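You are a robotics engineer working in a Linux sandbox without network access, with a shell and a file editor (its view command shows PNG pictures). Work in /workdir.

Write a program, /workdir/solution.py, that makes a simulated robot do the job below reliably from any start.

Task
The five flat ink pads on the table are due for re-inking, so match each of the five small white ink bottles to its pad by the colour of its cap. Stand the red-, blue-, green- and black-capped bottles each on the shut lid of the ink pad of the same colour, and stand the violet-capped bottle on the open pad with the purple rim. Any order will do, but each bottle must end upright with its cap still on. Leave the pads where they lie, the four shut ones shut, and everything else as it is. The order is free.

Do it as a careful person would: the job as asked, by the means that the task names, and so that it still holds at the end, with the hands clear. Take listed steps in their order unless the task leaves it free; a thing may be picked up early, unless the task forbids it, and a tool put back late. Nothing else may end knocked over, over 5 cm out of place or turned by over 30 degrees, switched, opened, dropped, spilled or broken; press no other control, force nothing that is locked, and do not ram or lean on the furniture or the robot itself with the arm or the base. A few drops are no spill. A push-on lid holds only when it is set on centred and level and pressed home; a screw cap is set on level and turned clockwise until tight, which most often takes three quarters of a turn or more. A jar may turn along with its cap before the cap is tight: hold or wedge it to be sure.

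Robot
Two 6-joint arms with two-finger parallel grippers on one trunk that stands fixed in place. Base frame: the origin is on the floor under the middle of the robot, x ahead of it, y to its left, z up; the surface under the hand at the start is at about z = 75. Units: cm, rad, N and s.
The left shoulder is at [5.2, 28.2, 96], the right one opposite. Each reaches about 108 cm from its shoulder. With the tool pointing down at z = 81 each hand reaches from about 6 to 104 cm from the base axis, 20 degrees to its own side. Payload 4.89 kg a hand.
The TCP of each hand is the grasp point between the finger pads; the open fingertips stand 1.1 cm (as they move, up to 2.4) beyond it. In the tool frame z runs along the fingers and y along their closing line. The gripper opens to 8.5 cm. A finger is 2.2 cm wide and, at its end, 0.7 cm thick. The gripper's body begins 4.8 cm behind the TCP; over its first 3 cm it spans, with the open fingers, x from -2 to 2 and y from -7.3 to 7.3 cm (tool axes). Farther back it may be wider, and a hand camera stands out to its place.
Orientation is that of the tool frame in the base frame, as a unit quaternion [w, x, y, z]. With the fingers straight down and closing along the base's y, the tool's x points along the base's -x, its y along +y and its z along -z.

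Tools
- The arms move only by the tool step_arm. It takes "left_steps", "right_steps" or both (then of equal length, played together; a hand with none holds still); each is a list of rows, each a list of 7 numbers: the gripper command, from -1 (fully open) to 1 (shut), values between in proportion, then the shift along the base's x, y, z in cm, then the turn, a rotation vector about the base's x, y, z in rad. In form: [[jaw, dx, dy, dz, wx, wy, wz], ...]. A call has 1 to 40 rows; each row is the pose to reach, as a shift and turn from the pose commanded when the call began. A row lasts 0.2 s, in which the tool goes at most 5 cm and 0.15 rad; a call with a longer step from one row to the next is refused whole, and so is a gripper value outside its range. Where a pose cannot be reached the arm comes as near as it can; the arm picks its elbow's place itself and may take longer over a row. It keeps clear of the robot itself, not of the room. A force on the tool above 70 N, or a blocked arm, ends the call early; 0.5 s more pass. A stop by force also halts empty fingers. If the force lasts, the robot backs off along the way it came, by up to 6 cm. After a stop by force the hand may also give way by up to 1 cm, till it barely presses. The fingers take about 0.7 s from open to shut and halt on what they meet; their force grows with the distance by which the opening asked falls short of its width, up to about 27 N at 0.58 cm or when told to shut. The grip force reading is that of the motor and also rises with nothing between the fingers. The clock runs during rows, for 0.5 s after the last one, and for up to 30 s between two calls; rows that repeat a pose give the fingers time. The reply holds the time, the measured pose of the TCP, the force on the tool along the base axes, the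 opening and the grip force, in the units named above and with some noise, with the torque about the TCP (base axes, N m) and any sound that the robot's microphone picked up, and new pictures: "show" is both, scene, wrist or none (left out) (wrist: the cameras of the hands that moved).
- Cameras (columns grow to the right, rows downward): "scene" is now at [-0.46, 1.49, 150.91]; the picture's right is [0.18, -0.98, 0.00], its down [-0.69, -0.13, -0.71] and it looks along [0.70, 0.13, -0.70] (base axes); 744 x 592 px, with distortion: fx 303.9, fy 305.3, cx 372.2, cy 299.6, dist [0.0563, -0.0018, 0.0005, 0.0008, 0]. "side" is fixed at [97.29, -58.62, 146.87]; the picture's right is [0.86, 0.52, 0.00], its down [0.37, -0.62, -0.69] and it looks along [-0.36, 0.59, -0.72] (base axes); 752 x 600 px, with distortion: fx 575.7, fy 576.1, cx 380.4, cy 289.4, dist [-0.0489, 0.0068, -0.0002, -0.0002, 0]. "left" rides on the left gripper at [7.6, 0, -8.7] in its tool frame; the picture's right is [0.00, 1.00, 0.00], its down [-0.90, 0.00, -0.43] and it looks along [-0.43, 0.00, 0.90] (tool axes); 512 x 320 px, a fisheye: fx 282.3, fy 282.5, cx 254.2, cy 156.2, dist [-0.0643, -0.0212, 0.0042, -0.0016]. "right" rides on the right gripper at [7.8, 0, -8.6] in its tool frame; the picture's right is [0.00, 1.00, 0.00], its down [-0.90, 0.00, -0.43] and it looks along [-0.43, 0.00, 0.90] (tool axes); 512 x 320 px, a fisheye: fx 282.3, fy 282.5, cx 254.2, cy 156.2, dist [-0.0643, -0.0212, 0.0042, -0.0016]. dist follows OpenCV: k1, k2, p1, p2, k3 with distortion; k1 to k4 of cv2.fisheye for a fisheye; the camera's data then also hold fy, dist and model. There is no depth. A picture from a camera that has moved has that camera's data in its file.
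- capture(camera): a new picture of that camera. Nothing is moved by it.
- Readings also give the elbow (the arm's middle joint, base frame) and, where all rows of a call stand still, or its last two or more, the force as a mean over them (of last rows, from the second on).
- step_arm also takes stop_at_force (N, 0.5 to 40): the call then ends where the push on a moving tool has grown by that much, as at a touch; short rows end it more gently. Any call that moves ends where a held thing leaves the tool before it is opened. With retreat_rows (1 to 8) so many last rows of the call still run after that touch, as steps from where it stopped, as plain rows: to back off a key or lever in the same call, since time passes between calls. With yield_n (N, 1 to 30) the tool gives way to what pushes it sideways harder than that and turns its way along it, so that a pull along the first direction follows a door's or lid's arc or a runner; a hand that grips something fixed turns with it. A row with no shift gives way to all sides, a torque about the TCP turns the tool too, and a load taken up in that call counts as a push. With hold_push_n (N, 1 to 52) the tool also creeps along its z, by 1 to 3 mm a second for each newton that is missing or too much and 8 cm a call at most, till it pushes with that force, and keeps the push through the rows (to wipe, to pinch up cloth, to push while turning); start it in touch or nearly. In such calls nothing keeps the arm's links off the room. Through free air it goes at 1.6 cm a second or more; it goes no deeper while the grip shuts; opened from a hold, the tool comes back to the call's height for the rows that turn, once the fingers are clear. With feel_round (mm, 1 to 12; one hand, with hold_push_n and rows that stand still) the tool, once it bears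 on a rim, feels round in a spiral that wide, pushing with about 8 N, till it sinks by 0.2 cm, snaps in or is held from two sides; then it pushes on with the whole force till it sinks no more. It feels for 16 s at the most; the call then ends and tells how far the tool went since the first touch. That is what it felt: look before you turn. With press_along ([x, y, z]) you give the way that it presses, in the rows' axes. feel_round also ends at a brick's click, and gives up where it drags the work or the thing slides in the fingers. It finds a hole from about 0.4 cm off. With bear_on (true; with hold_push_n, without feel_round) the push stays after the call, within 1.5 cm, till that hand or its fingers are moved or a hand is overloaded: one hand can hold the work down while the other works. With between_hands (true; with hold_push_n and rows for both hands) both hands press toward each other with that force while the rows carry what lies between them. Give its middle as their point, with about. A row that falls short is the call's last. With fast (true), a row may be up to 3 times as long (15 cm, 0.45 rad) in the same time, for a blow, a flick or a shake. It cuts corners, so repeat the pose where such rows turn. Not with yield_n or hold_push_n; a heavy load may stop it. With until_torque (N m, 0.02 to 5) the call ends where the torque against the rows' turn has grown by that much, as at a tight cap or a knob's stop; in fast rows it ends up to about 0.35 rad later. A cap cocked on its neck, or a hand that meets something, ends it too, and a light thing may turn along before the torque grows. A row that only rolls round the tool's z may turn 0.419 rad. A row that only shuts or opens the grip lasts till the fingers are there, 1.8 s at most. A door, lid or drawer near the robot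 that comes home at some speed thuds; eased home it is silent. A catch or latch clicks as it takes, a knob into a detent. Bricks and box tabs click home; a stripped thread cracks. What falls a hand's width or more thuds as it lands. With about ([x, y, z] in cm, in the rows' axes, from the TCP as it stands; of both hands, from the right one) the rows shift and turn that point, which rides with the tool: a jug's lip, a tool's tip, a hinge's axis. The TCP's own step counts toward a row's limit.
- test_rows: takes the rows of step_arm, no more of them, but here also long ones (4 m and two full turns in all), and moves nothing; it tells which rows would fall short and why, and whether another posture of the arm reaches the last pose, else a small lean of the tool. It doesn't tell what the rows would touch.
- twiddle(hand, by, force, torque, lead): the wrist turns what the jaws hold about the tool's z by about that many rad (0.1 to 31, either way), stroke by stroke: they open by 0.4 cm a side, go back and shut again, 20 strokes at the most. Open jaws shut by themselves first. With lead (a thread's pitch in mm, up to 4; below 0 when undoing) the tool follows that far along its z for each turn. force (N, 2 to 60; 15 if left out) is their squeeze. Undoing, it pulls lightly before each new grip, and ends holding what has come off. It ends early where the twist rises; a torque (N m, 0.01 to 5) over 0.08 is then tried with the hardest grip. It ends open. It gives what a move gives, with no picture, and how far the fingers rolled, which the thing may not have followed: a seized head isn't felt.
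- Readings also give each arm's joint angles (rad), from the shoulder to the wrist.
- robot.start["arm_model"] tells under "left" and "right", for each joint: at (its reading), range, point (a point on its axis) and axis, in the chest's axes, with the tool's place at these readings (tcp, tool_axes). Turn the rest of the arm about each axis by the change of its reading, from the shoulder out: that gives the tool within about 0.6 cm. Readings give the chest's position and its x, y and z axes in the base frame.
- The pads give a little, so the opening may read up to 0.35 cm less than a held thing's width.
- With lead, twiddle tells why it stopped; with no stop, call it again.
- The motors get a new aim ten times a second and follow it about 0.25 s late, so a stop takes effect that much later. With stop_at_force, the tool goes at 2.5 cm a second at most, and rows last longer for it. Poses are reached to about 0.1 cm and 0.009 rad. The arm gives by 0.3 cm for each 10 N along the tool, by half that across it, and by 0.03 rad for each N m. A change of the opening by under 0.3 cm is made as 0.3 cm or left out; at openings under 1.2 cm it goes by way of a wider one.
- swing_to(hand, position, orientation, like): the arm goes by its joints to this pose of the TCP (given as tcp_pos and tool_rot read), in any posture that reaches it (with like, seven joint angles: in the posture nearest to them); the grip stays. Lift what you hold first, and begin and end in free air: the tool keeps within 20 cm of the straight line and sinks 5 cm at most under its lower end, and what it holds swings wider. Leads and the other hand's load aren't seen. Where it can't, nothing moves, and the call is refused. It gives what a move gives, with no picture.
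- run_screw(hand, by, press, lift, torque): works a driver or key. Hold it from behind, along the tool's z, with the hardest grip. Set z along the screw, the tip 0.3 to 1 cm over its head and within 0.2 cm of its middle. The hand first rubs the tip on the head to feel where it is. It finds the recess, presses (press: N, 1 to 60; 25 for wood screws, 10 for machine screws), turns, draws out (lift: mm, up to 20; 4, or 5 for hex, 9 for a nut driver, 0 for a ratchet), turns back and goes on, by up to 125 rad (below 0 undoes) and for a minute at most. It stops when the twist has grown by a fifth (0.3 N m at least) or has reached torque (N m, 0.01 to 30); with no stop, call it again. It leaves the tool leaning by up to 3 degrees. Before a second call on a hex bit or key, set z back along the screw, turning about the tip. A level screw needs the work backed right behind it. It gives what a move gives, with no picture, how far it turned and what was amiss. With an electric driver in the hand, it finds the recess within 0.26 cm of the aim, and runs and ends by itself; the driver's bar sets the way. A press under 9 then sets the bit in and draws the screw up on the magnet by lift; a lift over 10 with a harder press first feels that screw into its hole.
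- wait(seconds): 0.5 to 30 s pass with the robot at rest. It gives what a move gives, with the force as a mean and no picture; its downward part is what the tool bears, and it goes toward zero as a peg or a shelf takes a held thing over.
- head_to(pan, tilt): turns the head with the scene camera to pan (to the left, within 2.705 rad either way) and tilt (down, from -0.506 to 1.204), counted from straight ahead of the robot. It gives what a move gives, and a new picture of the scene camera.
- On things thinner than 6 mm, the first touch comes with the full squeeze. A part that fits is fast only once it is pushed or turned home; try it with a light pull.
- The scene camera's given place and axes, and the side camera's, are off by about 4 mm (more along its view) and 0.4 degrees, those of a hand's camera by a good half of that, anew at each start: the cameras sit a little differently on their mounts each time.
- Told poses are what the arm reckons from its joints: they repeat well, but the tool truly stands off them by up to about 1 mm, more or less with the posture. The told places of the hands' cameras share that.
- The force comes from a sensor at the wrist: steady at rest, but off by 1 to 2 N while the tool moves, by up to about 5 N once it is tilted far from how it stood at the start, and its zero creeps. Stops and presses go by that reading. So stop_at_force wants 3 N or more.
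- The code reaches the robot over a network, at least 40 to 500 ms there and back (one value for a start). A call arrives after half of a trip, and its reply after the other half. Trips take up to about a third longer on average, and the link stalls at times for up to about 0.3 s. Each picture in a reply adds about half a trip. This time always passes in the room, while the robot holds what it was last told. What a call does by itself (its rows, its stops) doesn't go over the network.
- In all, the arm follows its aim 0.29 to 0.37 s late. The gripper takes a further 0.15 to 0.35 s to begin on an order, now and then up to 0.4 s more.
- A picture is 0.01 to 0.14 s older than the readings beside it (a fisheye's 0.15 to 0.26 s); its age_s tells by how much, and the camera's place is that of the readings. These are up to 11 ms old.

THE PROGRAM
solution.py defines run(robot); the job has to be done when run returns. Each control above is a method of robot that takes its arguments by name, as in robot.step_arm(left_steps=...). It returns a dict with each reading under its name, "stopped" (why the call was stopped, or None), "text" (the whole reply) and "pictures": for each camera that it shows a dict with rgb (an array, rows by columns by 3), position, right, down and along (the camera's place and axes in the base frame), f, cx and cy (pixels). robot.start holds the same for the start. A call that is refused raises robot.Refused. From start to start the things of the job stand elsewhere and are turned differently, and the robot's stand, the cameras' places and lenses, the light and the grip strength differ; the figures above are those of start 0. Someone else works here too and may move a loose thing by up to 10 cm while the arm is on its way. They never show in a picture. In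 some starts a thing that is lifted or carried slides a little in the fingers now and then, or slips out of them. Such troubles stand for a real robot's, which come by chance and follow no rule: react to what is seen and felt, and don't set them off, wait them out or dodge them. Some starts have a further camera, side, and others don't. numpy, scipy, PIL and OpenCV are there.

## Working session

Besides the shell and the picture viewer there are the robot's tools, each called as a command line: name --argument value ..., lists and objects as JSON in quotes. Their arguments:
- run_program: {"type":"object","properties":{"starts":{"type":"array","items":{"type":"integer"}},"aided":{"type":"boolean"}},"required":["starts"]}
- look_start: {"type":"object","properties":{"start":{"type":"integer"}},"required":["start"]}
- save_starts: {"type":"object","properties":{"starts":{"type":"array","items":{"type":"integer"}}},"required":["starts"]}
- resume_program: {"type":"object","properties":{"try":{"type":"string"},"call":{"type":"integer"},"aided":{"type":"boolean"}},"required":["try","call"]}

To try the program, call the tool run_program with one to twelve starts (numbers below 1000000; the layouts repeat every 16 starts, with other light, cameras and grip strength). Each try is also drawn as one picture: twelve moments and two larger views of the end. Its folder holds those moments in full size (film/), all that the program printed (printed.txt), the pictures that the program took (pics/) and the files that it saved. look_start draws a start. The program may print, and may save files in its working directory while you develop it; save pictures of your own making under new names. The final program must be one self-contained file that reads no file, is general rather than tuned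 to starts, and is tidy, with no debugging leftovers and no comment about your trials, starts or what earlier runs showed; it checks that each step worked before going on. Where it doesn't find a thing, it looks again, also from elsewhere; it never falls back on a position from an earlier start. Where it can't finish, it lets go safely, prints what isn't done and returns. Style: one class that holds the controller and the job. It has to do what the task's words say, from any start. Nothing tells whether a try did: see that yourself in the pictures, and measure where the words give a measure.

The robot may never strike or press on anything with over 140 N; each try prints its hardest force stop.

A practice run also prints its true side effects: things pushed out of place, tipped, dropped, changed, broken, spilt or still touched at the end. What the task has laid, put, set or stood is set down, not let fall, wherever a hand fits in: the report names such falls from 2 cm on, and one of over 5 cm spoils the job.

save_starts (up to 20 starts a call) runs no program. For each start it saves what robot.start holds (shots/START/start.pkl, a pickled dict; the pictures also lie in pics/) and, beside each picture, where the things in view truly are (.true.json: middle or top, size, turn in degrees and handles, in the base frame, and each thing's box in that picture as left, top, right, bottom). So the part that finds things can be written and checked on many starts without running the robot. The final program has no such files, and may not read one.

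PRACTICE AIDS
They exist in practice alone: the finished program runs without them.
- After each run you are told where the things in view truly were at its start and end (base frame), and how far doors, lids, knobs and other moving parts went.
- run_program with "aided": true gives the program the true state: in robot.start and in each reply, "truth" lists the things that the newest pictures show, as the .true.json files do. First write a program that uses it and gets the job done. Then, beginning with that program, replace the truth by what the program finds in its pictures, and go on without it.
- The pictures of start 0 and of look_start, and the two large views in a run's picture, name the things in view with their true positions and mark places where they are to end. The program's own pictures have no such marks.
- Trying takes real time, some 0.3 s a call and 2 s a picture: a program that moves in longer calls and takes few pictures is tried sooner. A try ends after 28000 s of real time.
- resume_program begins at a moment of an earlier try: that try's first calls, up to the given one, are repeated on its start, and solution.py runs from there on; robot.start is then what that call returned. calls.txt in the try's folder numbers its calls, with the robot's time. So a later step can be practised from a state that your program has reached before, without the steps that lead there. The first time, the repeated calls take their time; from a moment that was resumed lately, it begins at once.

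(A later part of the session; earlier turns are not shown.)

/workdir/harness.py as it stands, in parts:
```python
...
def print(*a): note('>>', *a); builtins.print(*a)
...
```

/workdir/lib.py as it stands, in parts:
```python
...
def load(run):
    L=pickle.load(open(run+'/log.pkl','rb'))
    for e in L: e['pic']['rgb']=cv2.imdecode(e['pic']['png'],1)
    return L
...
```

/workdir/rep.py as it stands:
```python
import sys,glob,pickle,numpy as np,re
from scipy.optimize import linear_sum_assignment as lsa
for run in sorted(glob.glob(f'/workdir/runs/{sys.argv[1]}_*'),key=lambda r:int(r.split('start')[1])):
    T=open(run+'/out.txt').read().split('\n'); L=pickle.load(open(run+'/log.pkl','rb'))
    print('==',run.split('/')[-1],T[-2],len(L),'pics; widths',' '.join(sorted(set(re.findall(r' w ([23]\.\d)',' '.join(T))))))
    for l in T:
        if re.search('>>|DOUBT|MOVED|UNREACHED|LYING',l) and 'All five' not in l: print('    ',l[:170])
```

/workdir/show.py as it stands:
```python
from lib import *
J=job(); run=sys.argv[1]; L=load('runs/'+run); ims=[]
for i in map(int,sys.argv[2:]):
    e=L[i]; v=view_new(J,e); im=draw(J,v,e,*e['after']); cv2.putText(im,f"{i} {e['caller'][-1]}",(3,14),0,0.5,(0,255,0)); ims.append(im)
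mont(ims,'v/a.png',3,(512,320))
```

```bash
cd /workdir; grep -n -v '^ pic .* 10 $' runs/008_start26/out.txt | sed -n '60,330p' | cut -c1-150 | grep -v 'pic .*[0-9] $' | awk 'NR>28' | head -170
```

```text
107:  cmd t188.2 right 2 [62.29  3.12 85.02  1.13  1.  ] w 8.53 f 0.0   
108:>> DROP green [62.3   3.08 85.04  1.14  1.  ]
109:>> Setback: the green bottle was dropped
110:  cmd t189.6 right 3 [62.26  3.12 90.03  1.13  1.  ] w 8.53 f 0.1   
111:  cmd t192.4 right 10 [56.28 -8.95 98.02  0.21  0.5 ] w 8.53 f 0.0   
112: pic 30 travel 0.5s 10 MOVED bottle green [62.29  3.12 79.4   0.    0.  ]->[63.34 -2.83 76.5   5.02  1.57]
113:  cmd t194.2 right 2 [56.28 -8.94 98.    0.21  0.5 ] w 8.53 f 0.2   
114:  cmd t198.3 right 16 [ 38.07 -55.02 107.99   0.7    0.  ] w 8.53 f 0.1   
115: plan 0.2s green left [63.64 -3.78 77.54  0.59 -0.  ] open 5.2  -> [63. 16.] turn 2.70 lean 0.00 LYING cost 2.2 10.3
116:  cmd t202.8 left 18 [62.39 -0.02 88.53  0.59 -0.  ] w 5.25 f 0.1   
118: plan 0.1s green left [63.94 -3.79 77.54  0.61 -0.  ] open 5.2  -> [63. 16.] turn 2.70 lean 0.00 LYING cost 1.7 10.3
119:  cmd t209.1 left 14 [63.97 -3.73 77.6   0.6   0.  ] w 5.25 f 0.1 5  
121:  cmd t211.0 left 2 [63.97 -3.73 77.6   0.6   0.  ] w 2.96 f 37.2   
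122:  cmd t212.7 left 2 [64.05 -3.76 80.36  0.61  0.  ] w 0.0 f 26.9  d): the held thing left  
123:>> Setback: the green bottle slipped from the fingers
124:  cmd t214.5 left 2 [64.06 -3.76 80.36  0.61  0.  ] w 5.19 f 0.1   
125:  cmd t216.0 left 4 [64.03 -3.78 89.93  0.6   0.  ] w 5.19 f 0.1   
126:  cmd t219.0 left 8 [58.05  8.28 98.05  0.2   0.5 ] w 8.53 f 0.0   
128: plan 0.1s green left [64.19 -3.74 79.14  0.63 -0.  ] open 8.5 shallow -> [63. 16.] turn 2.70 lean 0.00 LYING cost 4.1 10.3
129:  cmd t221.9 left 7 [63.08  0.07 90.12  0.63  0.  ] w 8.53 f 0.1   
131: plan 0.1s green left [64.27 -3.73 79.14  0.63 -0.  ] open 8.5 shallow -> [63. 16.] turn 2.70 lean 0.00 LYING cost 4.1 10.3
132:  cmd t228.2 left 14 [64.33 -3.73 79.15  0.63 -0.  ] w 8.53 f 0.0 5  
134:  cmd t230.3 left 2 [64.33 -3.73 79.16  0.63 -0.  ] w 2.81 f 37.0   
135:  cmd t231.5 left 2 [64.34 -3.73 81.55  0.63 -0.  ] w 2.81 f 36.8   
136:  cmd t234.7 left 12 [60.19  7.99 81.49  1.89 -0.  ] w 2.75 f 36.8   
137:  cmd t235.8 left 2 [60.22  7.99 83.57  1.89 -0.  ] w 2.75 f 36.4   
138:  cmd t238.4 left 9 [62.   16.09 83.54  2.7  -0.  ] w 2.75 f 36.9   
139:  cmd t243.1 left 24 [62.05 15.97 79.15  2.7  -0.  ] w 2.75 f 37.3 3 nd): the force on the to 
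140:  cmd t244.9 left 2 [62.05 15.97 79.15  2.7  -0.  ] w 5.25 f 0.1   
141:  cmd t247.0 left 7 [65.96 15.93 90.15  2.7   0.  ] w 5.25 f 0.1   
143:  cmd t249.4 left 2 [65.96 15.92 90.15  2.7   0.  ] w 8.53 f 0.1   
144:  cmd t254.3 left 21 [ 42.64  48.53 105.02   1.03   0.  ] w 8.53 f 0.1   
145:  cmd t256.1 left 5 [ 38.    54.99 108.01   0.7   -0.  ] w 8.53 f 0.0   
146: plan 0.3s green right [62.17 15.53 77.65  2.35 -0.8 ] open 8.5  -> None turn 1.20 lean 0.77 standing cost 1.0 0.4
147:  cmd t261.2 right 21 [52.65 -0.74 94.08  1.97 -0.61] w 8.53 f 0.0   
148:  cmd t263.5 right 8 [57.1  15.49 88.25  2.35 -0.8 ] w 8.53 f 0.0   
150: plan 0.1s green right [62.17 15.53 77.65  2.35 -0.8 ] open 8.5  -> None turn 1.20 lean 0.77 standing cost 0.1 0.4
151:  cmd t269.8 right 14 [62.14 15.49 77.63  2.35 -0.8 ] w 8.53 f 0.0 5  
153:  cmd t271.9 right 2 [62.13 15.49 77.63  2.35 -0.8 ] w 2.99 f 37.1   
154:  cmd t273.5 right 6 [62.14 15.47 87.99  2.35 -0.8 ] w 0.0 f 29.5  nd): the held thing left 
155:>> Setback: the green bottle slipped from the fingers
156:  cmd t275.5 right 2 [62.14 15.48 88.02  2.35 -0.8 ] w 5.25 f 0.0   
157:  cmd t276.6 right 2 [62.14 15.5  90.    2.35 -0.8 ] w 5.25 f 0.1   
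158:  cmd t281.6 right 21 [56.09  3.43 97.99  0.2   0.5 ] w 8.53 f 0.1   
160:  cmd t283.3 right 2 [56.1   3.44 97.98  0.2   0.5 ] w 8.53 f 0.0   
161:  cmd t287.4 right 17 [ 38.   -54.96 108.07   0.7    0.  ] w 8.53 f 0.2   
162: plan 0.1s red left [59.63 -9.59 79.4   0.2   0.5 ] open 8.5  -> None turn 0.20 lean 0.50 standing cost 0.6 0.0
163:  cmd t292.1 left 18 [54.63 -2.38 87.14  0.2   0.5 ] w 8.53 f 0.1   
165: plan 0.0s red left [59.63 -9.59 79.4   0.2   0.5 ] open 8.5  -> None turn 0.20 lean 0.50 standing cost 0.1 0.0
166:  cmd t298.2 left 14 [59.65 -9.58 79.35  0.2   0.5 ] w 8.53 f 0.0 5  
168:  cmd t300.3 left 2 [59.65 -9.57 79.36  0.2   0.5 ] w 2.99 f 37.0   
169:  cmd t301.8 left 4 [59.64 -9.58 86.02  0.2   0.5 ] w 2.99 f 36.8   
170:  cmd t303.7 left 16 [62.53  4.67 86.03  0.2   0.51] w 0.0 f 30.2  d): the held thing left  
171:>> Setback: the red bottle slipped from the fingers
172:  cmd t305.5 left 2 [62.53  4.69 86.04  0.2   0.5 ] w 5.25 f 0.1   
173:  cmd t306.6 left 2 [62.57  4.71 89.98  0.2   0.5 ] w 5.25 f 0.0   
174:  cmd t309.2 left 6 [56.45 -7.36 97.96  0.2   0.5 ] w 8.53 f 0.0   
175: pic 42 travel 0.4s 10 MOVED bottle red [62.53  4.67 79.4   0.    0.  ]->[64.71 -1.93 77.53  0.68  1.33]
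176: plan 0.3s red left [63.41 -2.98 77.78  1.79  0.35] open 8.5  -> None turn 2.70 lean -0.98 standing cost 1.7 0.7
177:  cmd t314.4 left 17 [69.27  1.84 86.77  1.79  0.35] w 8.53 f 0.0   
179: plan 0.4s red left [64.63 -2.4  79.14  1.84  0.  ] open 8.5 shallow -> [60. -2.] turn 0.20 lean 0.24 LYING cost 3.5 10.0
180:  cmd t317.0 left 5 [67.86 -0.03 90.17  1.84 -0.  ] w 8.53 f 0.1   
182: plan 0.4s red left [64.7  -2.4  79.14  1.84  0.  ] open 8.5 shallow -> [60. -2.] turn 0.20 lean 0.24 LYING cost 3.5 10.0
183:  cmd t323.6 left 14 [64.7  -2.38 79.13  1.84  0.  ] w 8.53 f 0.0 5  
185:  cmd t326.6 left 2 [64.7  -2.38 79.13  1.84  0.01] w 2.99 f 36.2   
186:  cmd t327.8 left 2 [64.67 -2.37 81.51  1.84  0.01] w 2.99 f 37.2   
187:  cmd t331.6 left 15 [59.92 -1.91 81.53  0.21  0.25] w 2.96 f 37.1   
188:  cmd t335.3 left 20 [59.91 -1.94 78.35  0.2   0.24] w 2.96 f 36.5 3 nd): the force on the to 
189:  cmd t337.0 left 2 [59.91 -1.94 78.35  0.2   0.24] w 5.19 f 0.1   
190:  cmd t339.2 left 7 [55.76  3.14 88.04  0.2   0.24] w 5.19 f 0.1   
192: plan 0.1s red left [58.77 -1.87 77.65  0.2   0.8 ] open 8.5  -> None turn 1.70 lean -0.77 standing cost 0.0 0.5
193:  cmd t342.2 left 9 [52.08  6.5  82.48  0.2   0.8 ] w 8.53 f 0.1   
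195: plan 0.2s red left [58.84 -1.7  77.65  0.2   0.8 ] open 5.2  -> None turn 1.70 lean -0.77 standing cost 0.7 0.5
196:  cmd t348.6 left 14 [58.84 -1.8  77.58  0.2   0.8 ] w 5.19 f 0.0 5  
198:  cmd t351.0 left 2 [58.84 -1.79 77.6   0.2   0.8 ] w 2.96 f 36.9   
199:  cmd t352.9 left 6 [58.82 -1.77 88.01  0.2   0.8 ] w 2.96 f 37.0   
200:  cmd t357.1 left 17 [71.   17.53 87.98  1.29 -0.35] w 2.96 f 36.9   
202:  cmd t359.4 left 7 [69.1  26.59 88.01  1.7  -0.77] w 2.96 f 36.9   
204:  cmd t365.3 left 30 [69.25 26.61 82.1   1.71 -0.77] w 2.93 f 36.8 3 nd): the force on the to 
206:  cmd t367.2 left 2 [69.25 26.61 82.1   1.7  -0.77] w 5.19 f 0.0   
207:  cmd t369.4 left 7 [67.46 22.09 92.77  1.69 -0.78] w 5.19 f 0.0   
209: plan 0.2s green left [62.57 15.38 77.65  2.72 -0.8 ] open 8.5  -> None turn 5.70 lean 0.77 standing cost 0.2 1.0
210:  cmd t372.9 left 12 [57.48 15.45 88.17  2.72 -0.79] w 8.53 f 0.1   
212: plan 0.2s green left [62.57 15.38 77.65  2.72 -0.8 ] open 8.5  -> None turn 5.70 lean 0.77 standing cost 0.0 1.0
213:  cmd t379.2 left 14 [62.6  15.4  77.65  2.72 -0.8 ] w 8.53 f 0.0 5  
215:  cmd t381.8 left 2 [62.59 15.4  77.65  2.72 -0.8 ] w 2.99 f 36.7   
216:  cmd t383.8 left 6 [62.59 15.41 88.06  2.72 -0.8 ] w 2.99 f 36.3   
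217:  cmd t388.7 left 21 [63.2  -2.17 88.01  4.66  0.23] w 2.99 f 36.3   
218:  cmd t389.9 left 2 [63.64 -3.02 88.09  4.77  0.28] w 2.99 f 36.1   
220:  cmd t392.8 left 10 [ 67.76 -10.9   88.06   5.7    0.77] w 2.99 f 36.9   
222:  cmd t399.2 left 31 [ 67.86 -10.94  81.96   5.7    0.77] w 2.99 f 36.5 3 nd): the force on the to 
224:  cmd t401.2 left 2 [ 67.85 -10.93  81.96   5.7    0.77] w 5.25 f 0.1   
225:  cmd t403.4 left 7 [57.37 -9.65 86.99  5.7   0.77] w 5.25 f 0.1   
227:  cmd t408.1 left 21 [65.17 -5.65 92.8   3.79  0.67] w 8.53 f 0.1   
228:>> Setback: the left arm fell short
229:  cmd t409.3 left 2 [65.16 -5.64 92.76  3.79  0.67] w 8.53 f 0.0   
230:  cmd t410.3 left 21 [65.18 -5.49 92.78  3.77  0.67] w 8.53 f 0.1   
231:>> Setback: the left arm fell short
232:  cmd t411.4 left 2 [65.19 -5.5  92.79  3.77  0.67] w 8.53 f 0.0   
233:  cmd t412.5 left 21 [65.18 -5.3  92.77  3.75  0.67] w 8.53 f 0.0   
234:>> Setback: the left arm fell short
235:  cmd t413.7 left 2 [65.17 -5.32 92.76  3.75  0.67] w 8.53 f 0.1   
236:  cmd t414.6 left 21 [65.17 -5.21 92.74  3.73  0.66] w 8.53 f 0.0   
237:>> Setback: the left arm fell short
238:  cmd t415.8 left 2 [65.18 -5.21 92.74  3.73  0.66] w 8.53 f 0.1   
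239:  cmd t416.9 left 21 [65.08 -5.12 92.72  3.7   0.66] w 8.53 f 0.1   
240:>> Setback: the left arm fell short
241:  cmd t418.0 left 2 [65.08 -5.13 92.7   3.7   0.66] w 8.53 f 0.0   
242:  cmd t419.0 left 21 [64.93 -5.07 92.79  3.68  0.66] w 8.53 f 0.0   
243:>> Setback: the left arm fell short
244:  cmd t420.1 left 2 [64.93 -5.07 92.79  3.68  0.66] w 8.53 f 0.1   
245:  cmd t421.3 left 2 [64.93 -5.07 92.79  3.68  0.66] w 8.53 f 0.0   
246:  cmd t426.2 left 21 [ 49.14  30.21 101.74   1.92   0.26] w 8.53 f 0.0   
247:  cmd t430.0 left 15 [ 37.99  55.07 107.96   0.7    0.01] w 8.53 f 0.0   
248:  cmd t433.6 right 14 [ 58.94 -20.65  97.99   0.2    0.5 ] w 8.53 f 0.1   
250:  cmd t436.7 right 2 [ 58.87 -20.74  97.98   0.2    0.5 ] w 8.53 f 0.1   
252:  cmd t440.5 right 6 [ 58.83 -37.95  98.03   0.2    0.51] w 8.53 f 0.1   
254:  cmd t442.5 right 2 [ 58.83 -37.96  98.02   0.2    0.5 ] w 8.53 f 0.1   
255:  cmd t445.5 right 11 [ 37.96 -55.03 108.01   0.7   -0.  ] w 8.53 f 0.1   
256:  cmd t449.0 left 14 [63.5  15.63 98.06  0.21  0.5 ] w 8.53 f 0.0   
258:  cmd t450.9 left 2 [64.02 15.92 97.95  0.2   0.5 ] w 8.53 f 0.0   
260:  cmd t453.9 left 8 [63.95 39.93 98.04  0.2   0.5 ] w 8.53 f 0.1   
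262:  cmd t457.7 left 12 [80.2   1.55 97.96  0.2   0.5 ] w 8.53 f 0.1   
263: pic 65 travel 0.4s 9 DOUBT bottle green
264:  cmd t460.2 left 6 [62.86  1.27 98.01  0.2   0.5 ] w 8.53 f 0.0   
266:  cmd t462.3 left 6 [80.3   1.25 98.06  0.2   0.5 ] w 8.53 f 0.1   
268:  cmd t464.9 left 7 [63.71 15.81 97.89  0.2   0.5 ] w 8.53 f 0.2   
270:  cmd t466.6 left 2 [63.43 15.78 98.08  0.2   0.5 ] w 8.53 f 0.0   
272:  cmd t469.3 left 7 [63.47 39.78 98.    0.21  0.49] w 8.53 f 0.0   
274:  cmd t470.7 left 2 [63.47 39.77 97.99  0.2   0.49] w 8.53 f 0.0   
275:  cmd t473.4 left 10 [ 38.05  55.   108.02   0.69   0.  ] w 8.53 f 0.1   
276:>> All five bottles stand on their pads.
277:time 473.4
```

```bash
cd /workdir; python rep.py 008 | grep -v "isn't to be seen" | cut -c1-150 | head -120
```

```text
== 008_start24 time 369.9 60 pics; widths 2.9
     >> DROP black [ 68.25 -22.03  84.91   0.2    1.  ]
     >> Setback: the black bottle was dropped
      pic 20 travel 0.6s 10 MOVED bottle black [ 68.27 -22.06  79.4    0.     0.  ]->[ 47.17 -18.76  76.5    4.73   1.57]
     >> DROP green [57.4  13.62 84.97  0.2   1.  ]
     >> Setback: the green bottle was dropped
      pic 30 travel 0.4s 10 MOVED bottle green [57.46 13.62 79.4   0.    0.  ]->[54.76  9.83 76.5   4.19  1.57]
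      pic 32 pick 0.4s 9 DOUBT bottle green
     >> Setback: the fingers didn't get round the green bottle
     >> DROP red [57.39  5.7  85.05  0.2  -0.05]
     >> Setback: the red bottle was dropped
      pic 42 travel 0.4s 10 MOVED bottle red [57.32  5.68 79.4   0.    0.  ]->[61.23 -0.31 77.57  5.56  1.3 ]
      plan 0.4s red right [59.78  0.97 79.14  1.75  0.  ] open 8.5 shallow -> [54. -5.] turn 0.20 lean 0.27 LYING cost 4.5 10.0
      plan 0.4s red right [59.84  0.96 79.14  1.7   0.  ] open 8.5 shallow -> [54. -5.] turn 0.20 lean 0.27 LYING cost 3.8 10.0
     >> Setback: the red bottle slipped from the fingers
      pic 48 travel 0.5s 10 MOVED bottle red [53.28 -5.86 79.4   0.    0.  ]->[57.15 -4.7  76.5   3.98  1.57]
== 008_start25 time 1178.8 194 pics; widths 2.9 3.0
     >> Setback: the violet bottle slipped from the fingers
      pic 4 travel 0.5s 10 MOVED bottle violet [67.93 -4.94 79.4   0.    0.  ]->[62.93 -5.24 76.5   5.47  1.57]
     >> Setback: there is no way to move the violet bottle
     >> Setback: there is no way to move the violet bottle
     >> Setback: there is no way to move the violet bottle
     >> DROP black [ 62.98 -30.79  84.99   0.2    1.  ]
     >> Setback: the black bottle was dropped
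      pic 26 travel 0.8s 8 DOUBT bottle blue
      pic 41 travel 0.9s 8 DOUBT bottle blue
      pic 56 travel 0.9s 8 DOUBT bottle blue
     >> DROP red [70.09 -5.48 85.    0.2  -0.05]
     >> Setback: the red bottle was dropped
      pic 72 travel 0.9s 9 MOVED bottle red [70.07 -5.51 79.4   0.    0.  ]->[76.7   2.78 76.5   0.15  1.57]
     >> Setback: there is no way to move the red bottle
     >> Setback: there is no way to move the red bottle
     >> Setback: there is no way to move the red bottle
      pic 86 pick 0.7s 8 DOUBT bottle violet
     >> Setback: the fingers didn't get round the violet bottle
      pic 88 travel 0.7s 8 DOUBT bottle green
      pic 91 travel 1.1s 7 DOUBT bottle blue
      pic 94 pick 0.8s 8 DOUBT bottle violet
     >> Setback: the fingers didn't get round the violet bottle
     >> Setback: the right arm was stopped: stopped in row 5 (right hand): the arm was blocked; the commanded pose is now the measured one
      pic 119 travel 0.7s 8 DOUBT bottle blue
      pic 121 travel 0.6s 8 DOUBT bottle green
      pic 134 travel 0.7s 8 DOUBT bottle blue
      pic 136 travel 0.6s 8 DOUBT bottle green
      pic 149 travel 0.7s 8 DOUBT bottle blue
      pic 151 travel 0.7s 8 DOUBT bottle green
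      pic 164 travel 0.7s 8 DOUBT bottle blue
      pic 166 travel 0.7s 8 DOUBT bottle green
      pic 169 travel 1.0s 7 DOUBT bottle blue
     >> Setback: there is no way to move the red bottle
     >> Setback: there is no way to move the red bottle
     >> Setback: there is no way to move the red bottle
     >> Setback: there is no way to move the red bottle
      pic 183 travel 0.6s 8 DOUBT bottle green
      pic 193 travel 0.4s 10 MOVED bottle black [ 63.01 -30.76  81.1    0.     0.  ]->[37.69 -0.17 79.4   0.    0.  ]
     >> Not on its pad: the bottle for black, red.
== 008_start26 time 473.4 71 pics; widths 2.7 2.8 2.9
     >> DROP blue [ 65.57 -13.15  84.99   0.2    1.  ]
     >> Setback: the blue bottle was dropped
      pic 11 travel 0.4s 10 MOVED bottle blue [ 65.6  -13.14  81.1    0.     0.  ]->[ 58.45 -20.7   76.5    3.96   1.57]
     >> DROP black [ 65.22 -31.12  85.04   0.2    1.  ]
     >> Setback: the black bottle was dropped
      pic 21 travel 0.5s 10 MOVED bottle black [ 65.22 -31.12  81.1    0.     0.  ]->[ 60.76 -43.45  76.5    3.35   1.57]
     >> DROP green [62.3   3.08 85.04  1.14  1.  ]
     >> Setback: the green bottle was dropped
      pic 30 travel 0.5s 10 MOVED bottle green [62.29  3.12 79.4   0.    0.  ]->[63.34 -2.83 76.5   5.02  1.57]
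      plan 0.2s green left [63.64 -3.78 77.54  0.59 -0.  ] open 5.2  -> [63. 16.] turn 2.70 lean 0.00 LYING cost 2.2 10.3
      plan 0.1s green left [63.94 -3.79 77.54  0.61 -0.  ] open 5.2  -> [63. 16.] turn 2.70 lean 0.00 LYING cost 1.7 10.3
     >> Setback: the green bottle slipped from the fingers
      plan 0.1s green left [64.19 -3.74 79.14  0.63 -0.  ] open 8.5 shallow -> [63. 16.] turn 2.70 lean 0.00 LYING cost 4.1 10.3
      plan 0.1s green left [64.27 -3.73 79.14  0.63 -0.  ] open 8.5 shallow -> [63. 16.] turn 2.70 lean 0.00 LYING cost 4.1 10.3
     >> Setback: the green bottle slipped from the fingers
     >> Setback: the red bottle slipped from the fingers
      pic 42 travel 0.4s 10 MOVED bottle red [62.53  4.67 79.4   0.    0.  ]->[64.71 -1.93 77.53  0.68  1.33]
      plan 0.4s red left [64.63 -2.4  79.14  1.84  0.  ] open 8.5 shallow -> [60. -2.] turn 0.20 lean 0.24 LYING cost 3.5 10.0
      plan 0.4s red left [64.7  -2.4  79.14  1.84  0.  ] open 8.5 shallow -> [60. -2.] turn 0.20 lean 0.24 LYING cost 3.5 10.0
     >> Setback: the left arm fell short
     >> Setback: the left arm fell short
     >> Setback: the left arm fell short
     >> Setback: the left arm fell short
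     >> Setback: the left arm fell short
     >> Setback: the left arm fell short
      pic 65 travel 0.4s 9 DOUBT bottle green
== 008_start27 time 316.6 48 pics; widths 2.8 2.9 3.0
     >> DROP violet [72.87 -3.49 85.    0.53  1.  ]
     >> Setback: the violet bottle was dropped
      pic 5 travel 0.5s 10 MOVED bottle violet [72.88 -3.52 79.4   0.    0.  ]->[70.48 -9.34 76.5   4.15  1.57]
      plan 0.1s violet right [71.55 -7.65 79.14  3.66 -0.  ] open 8.5 shallow -> [63.  1.] turn 3.20 lean 0.00 LYING cost 4.9 10.1
      plan 0.1s violet right [71.17 -7.57 79.14  3.66 -0.  ] open 8.5 shallow -> [63.  1.] turn 3.20 lean 0.00 LYING cost 4.2 10.1
      pic 9 travel 0.5s 10 MOVED bottle red [ 64.8  -10.08  79.4    0.     0.  ]->[60.69 -6.48 79.4   0.    0.  ]
     >> DROP blue [77.98 -2.18 85.01  0.2  -0.05]
     >> Setback: the blue bottle was dropped
      pic 19 travel 0.4s 10 MOVED bottle blue [77.97 -2.17 79.4   0.    0.  ]->[95.3   0.37 76.5   1.45  1.57]
     >> Setback: there is no way to move the blue bottle
     >> Setback: there is no way to move the blue bottle
     >> Setback: there is no way to move the blue bottle
     >> DROP green [77.98 -3.27 85.    0.2   1.  ]
     >> Setback: the green bottle was dropped
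      pic 28 travel 0.3s 10 MOVED bottle green [77.92 -3.29 79.4   0.    0.  ]->[72.33 -6.85 76.5   3.71  1.57]
      plan 0.2s green right [72.58 -6.69 79.14  0.08  0.  ] open 8.5 shallow -> [ 66. -17.] turn 0.20 lean 0.00 LYING cost 3.7 9.6
      plan 0.2s green right [72.51 -7.18 79.14  0.05  0.  ] open 8.5 shallow -> [ 66. -17.] turn 0.20 lean 0.00 LYING cost 3.7 9.6
      pic 31 deliver 0.4s 10 MOVED bottle green [ 66.03 -17.01  76.5   -2.54   1.57]->[ 64.83 -15.24  76.5    3.76   1.57]
     >> Setback: there is no way to move the blue bottle
     >> Setback: there is no way to move the blue bottle
     >> Setback: there is no way to move the blue bottle
     >> Setback: there is no way to move the blue bottle
     >> Not on its pad: the bottle for blue.
```

```bash
cd /workdir; python show.py 008_start25 4 72 85 86 94 26 88 193 91; cp v/a.png v/b.png; python show.py 008_start24 31 32 33; cp v/a.png v/c.png; python show.py 008_start27 19 20 9; python -c "
import cv2,numpy as np
cv2.imwrite('v/a.png',np.vstack([cv2.imread('v/%s.png'%k) for k in 'bca']))"
```

```text
(no output)
```

View /workdir/v/a.png

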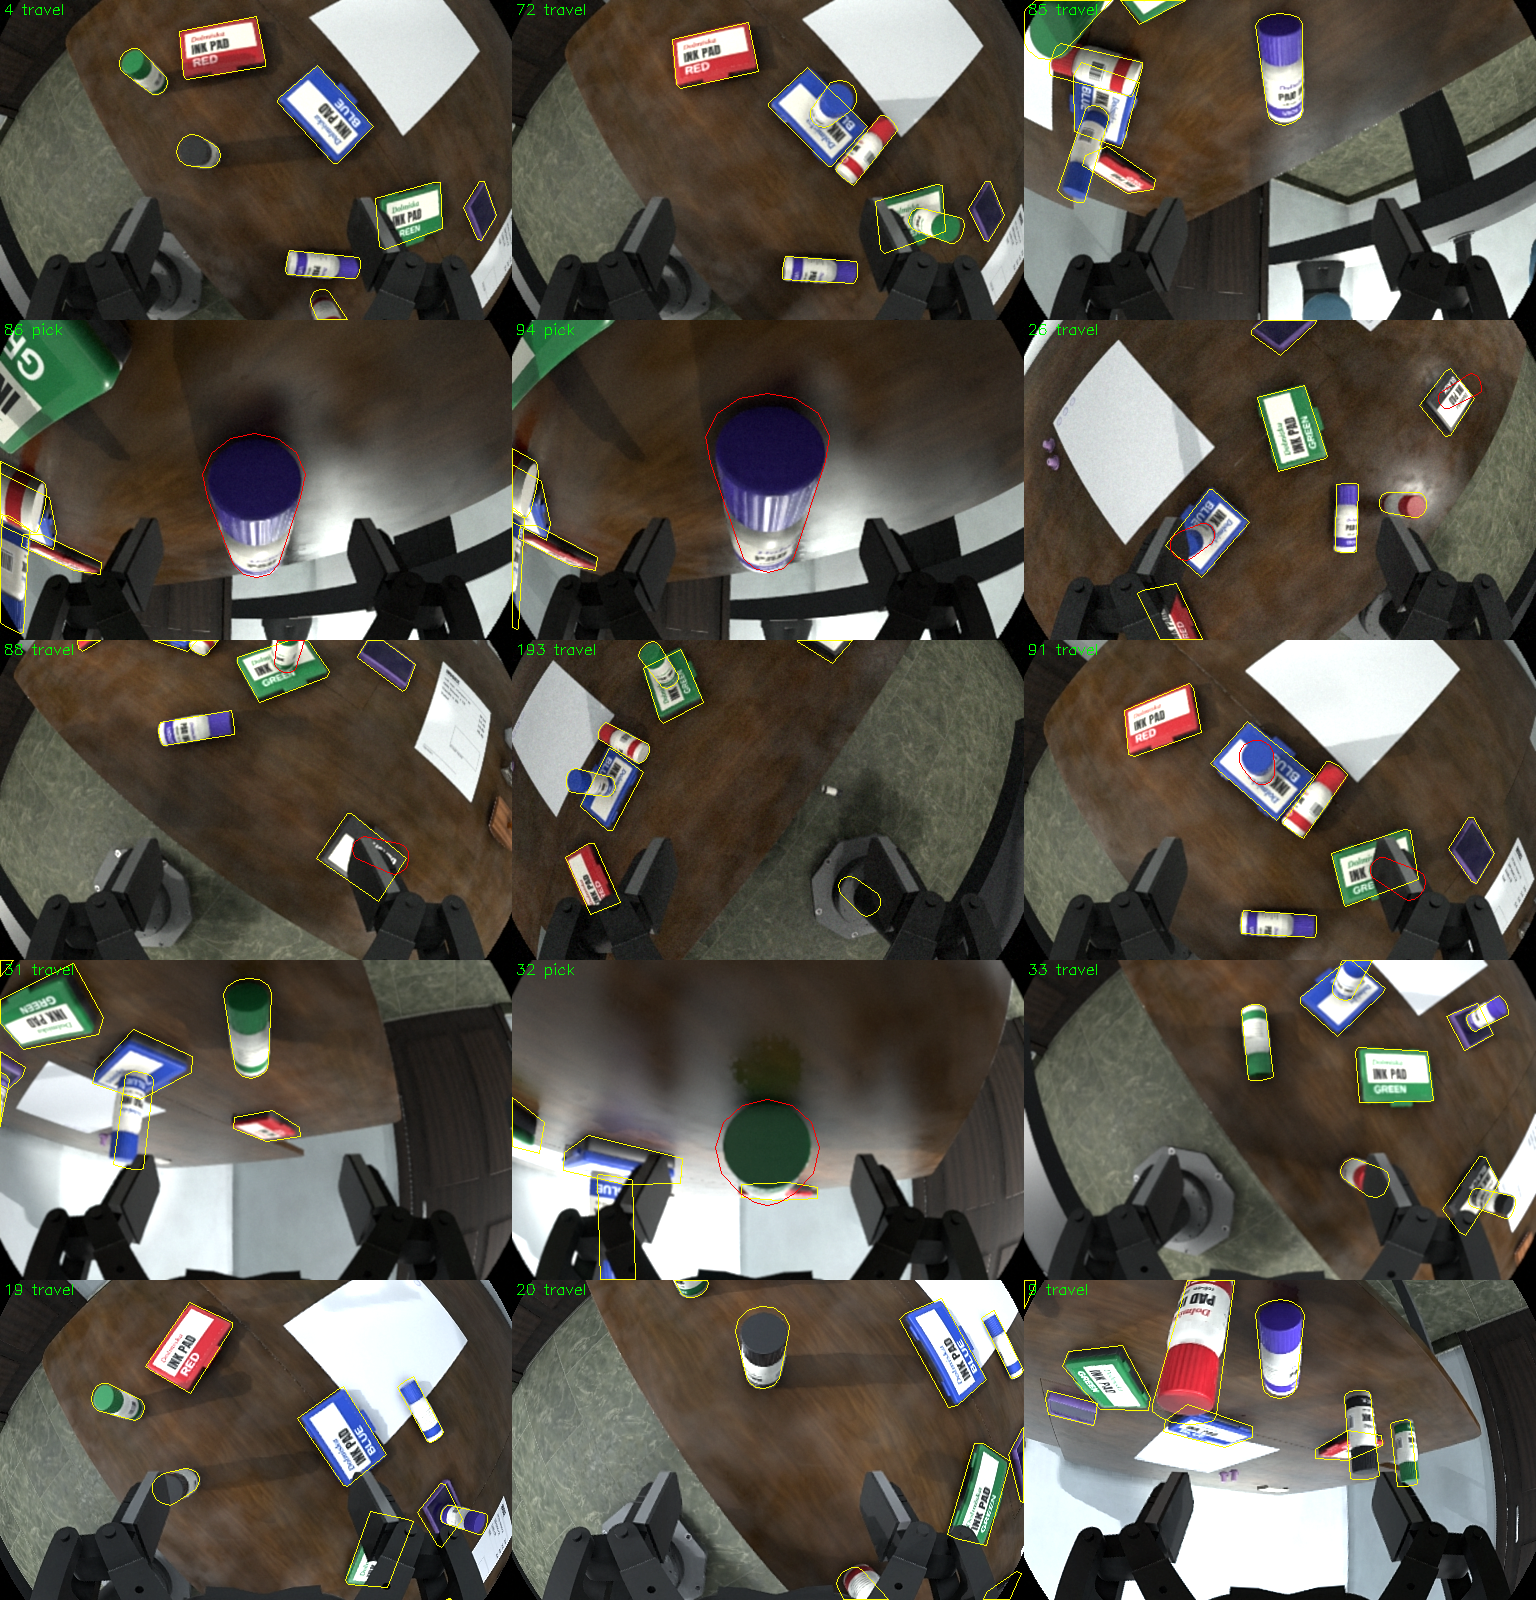

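```bash
cd /workdir; n=$(grep -n 'was blocked' runs/008_start25/out.txt | tail -1 | cut -d: -f1); sed -n "$((n-22)),$((n+6))p" runs/008_start25/out.txt | cut -c1-150; python - <<'E'
import pickle,numpy as np
S=pickle.load(open('shots/0/start.pkl','rb'))
m=S['arm_model']['left']
for k,v in m.items(): print(k,np.round(v,2).tolist() if not isinstance(v,str) else v)
E
```

```text
 pic 97 travel 0.4s 9 
  cmd t610.9 right 5 [ 49.03 -30.69 105.98   0.19   0.5 ] w 8.52 f 0.0   
 pic 98 travel 0.4s 9 
 plan 0.4s violet right [63.84 -6.43 77.78  4.91 -0.35] open 8.5  -> None turn 0.70 lean 1.22 standing cost 1.7 3.3
  cmd t617.1 right 21 [ 56.45 -18.58  98.01   2.55   0.08] w 8.52 f 0.1   
  cmd t622.2 right 21 [63.86 -6.42 90.02  4.91 -0.35] w 8.52 f 0.1   
  cmd t623.5 right 2 [63.88 -6.43 89.44  4.91 -0.35] w 8.52 f 0.1   
 pic 99 travel 0.6s 9 
 plan 0.4s violet right [62.89 -5.48 77.78  4.93 -0.35] open 8.5  -> None turn 0.70 lean 1.22 standing cost 2.2 3.3
  cmd t631.2 right 15 [62.84 -5.49 77.78  4.93 -0.35] w 8.52 f 0.0 5  
 pic 100 pick 0.4s 9 
  cmd t633.8 right 2 [62.83 -5.49 77.79  4.93 -0.35] w 2.93 f 21.8   
  cmd t635.9 right 6 [62.87 -5.52 88.01  4.93 -0.35] w 2.93 f 22.1   
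  cmd t641.0 right 21 [ 70.44 -15.08  87.97   3.31   0.25] w 2.93 f 22.0   
  cmd t645.0 right 16 [ 80.41 -19.09  88.07   1.84   0.8 ] w 2.93 f 21.6   
 pic 101 carry 0.5s 8 
  cmd t648.8 right 11 [ 88.64 -21.26  88.01   0.7    1.22] w 2.93 f 21.8   
 pic 102 carry 0.5s 8 
  cmd t656.9 right 35 [ 88.73 -21.27  81.36   0.7    1.23] w 2.93 f 22.2 3 and): the arm was blocke 
 pic 103 lower 0.6s 8 
  cmd t659.5 right 2 [ 88.94 -21.32  81.37   0.7    1.23] w 5.23 f 0.1   
  cmd t661.1 right 7 [ 86.02 -25.24  81.61   0.7    1.24] w 5.23 f 0.1  nd): the arm was blocked 
>> Setback: the right arm was stopped: stopped in row 5 (right hand): the arm was blocked; the commanded pose is now the measured one
  cmd t662.9 right 4 [ 86.05 -25.28  89.89   0.7    1.24] w 5.23 f 0.0   
  cmd t666.0 right 11 [83.42 -8.24 98.    0.21  0.5 ] w 8.52 f 0.2   
 pic 104 travel 0.8s 8 
  cmd t669.1 right 7 [ 83.51 -32.24  98.03   0.2    0.5 ] w 8.52 f 0.1   
 pic 105 travel 0.5s 9 
  cmd t672.4 right 9 [ 56.96 -18.78  97.99   0.2    0.5 ] w 8.52 f 0.1   
at [0.06, 0.29, 0.0, 1.44, 1.73, 1.57, 0.06]
range [[-2.97, 2.97], [-1.66, 1.95], [0.0, 0.0], [0.03, 2.86], [-1.15, 4.76], [-2.97, 2.97], [-3.05, 3.05]]
point [[6.0, 42.0, 0.0], [5.16, 28.23, 0.0], [5.16, 28.23, 0.0], [18.24, 40.55, 40.68], [56.85, 38.2, 34.3], [56.08, 25.53, 34.3], [66.06, 24.92, 24.3]]
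axis [[0.0, 0.0, -1.0], [0.06, 1.0, 0.0], [0.0, 0.0, 0.0], [0.06, 1.0, 0.0], [-0.06, -1.0, 0.0], [1.0, -0.06, -0.0], [0.0, -0.0, 1.0]]Traceback (most recent call last):
  File "<stdin>", line 4, in <module>
    return _wrapfunc(a, 'round', decimals=decimals, out=out)
    return _wrapit(obj, method, *args, **kwds)
    result = getattr(arr, method)(*args, **kwds)
numpy._core._exceptions._UFuncOutputCastingError: Cannot cast ufunc 'multiply' output from dtype('float64') to dtype('bool') with casting rule 'same_kind'
```

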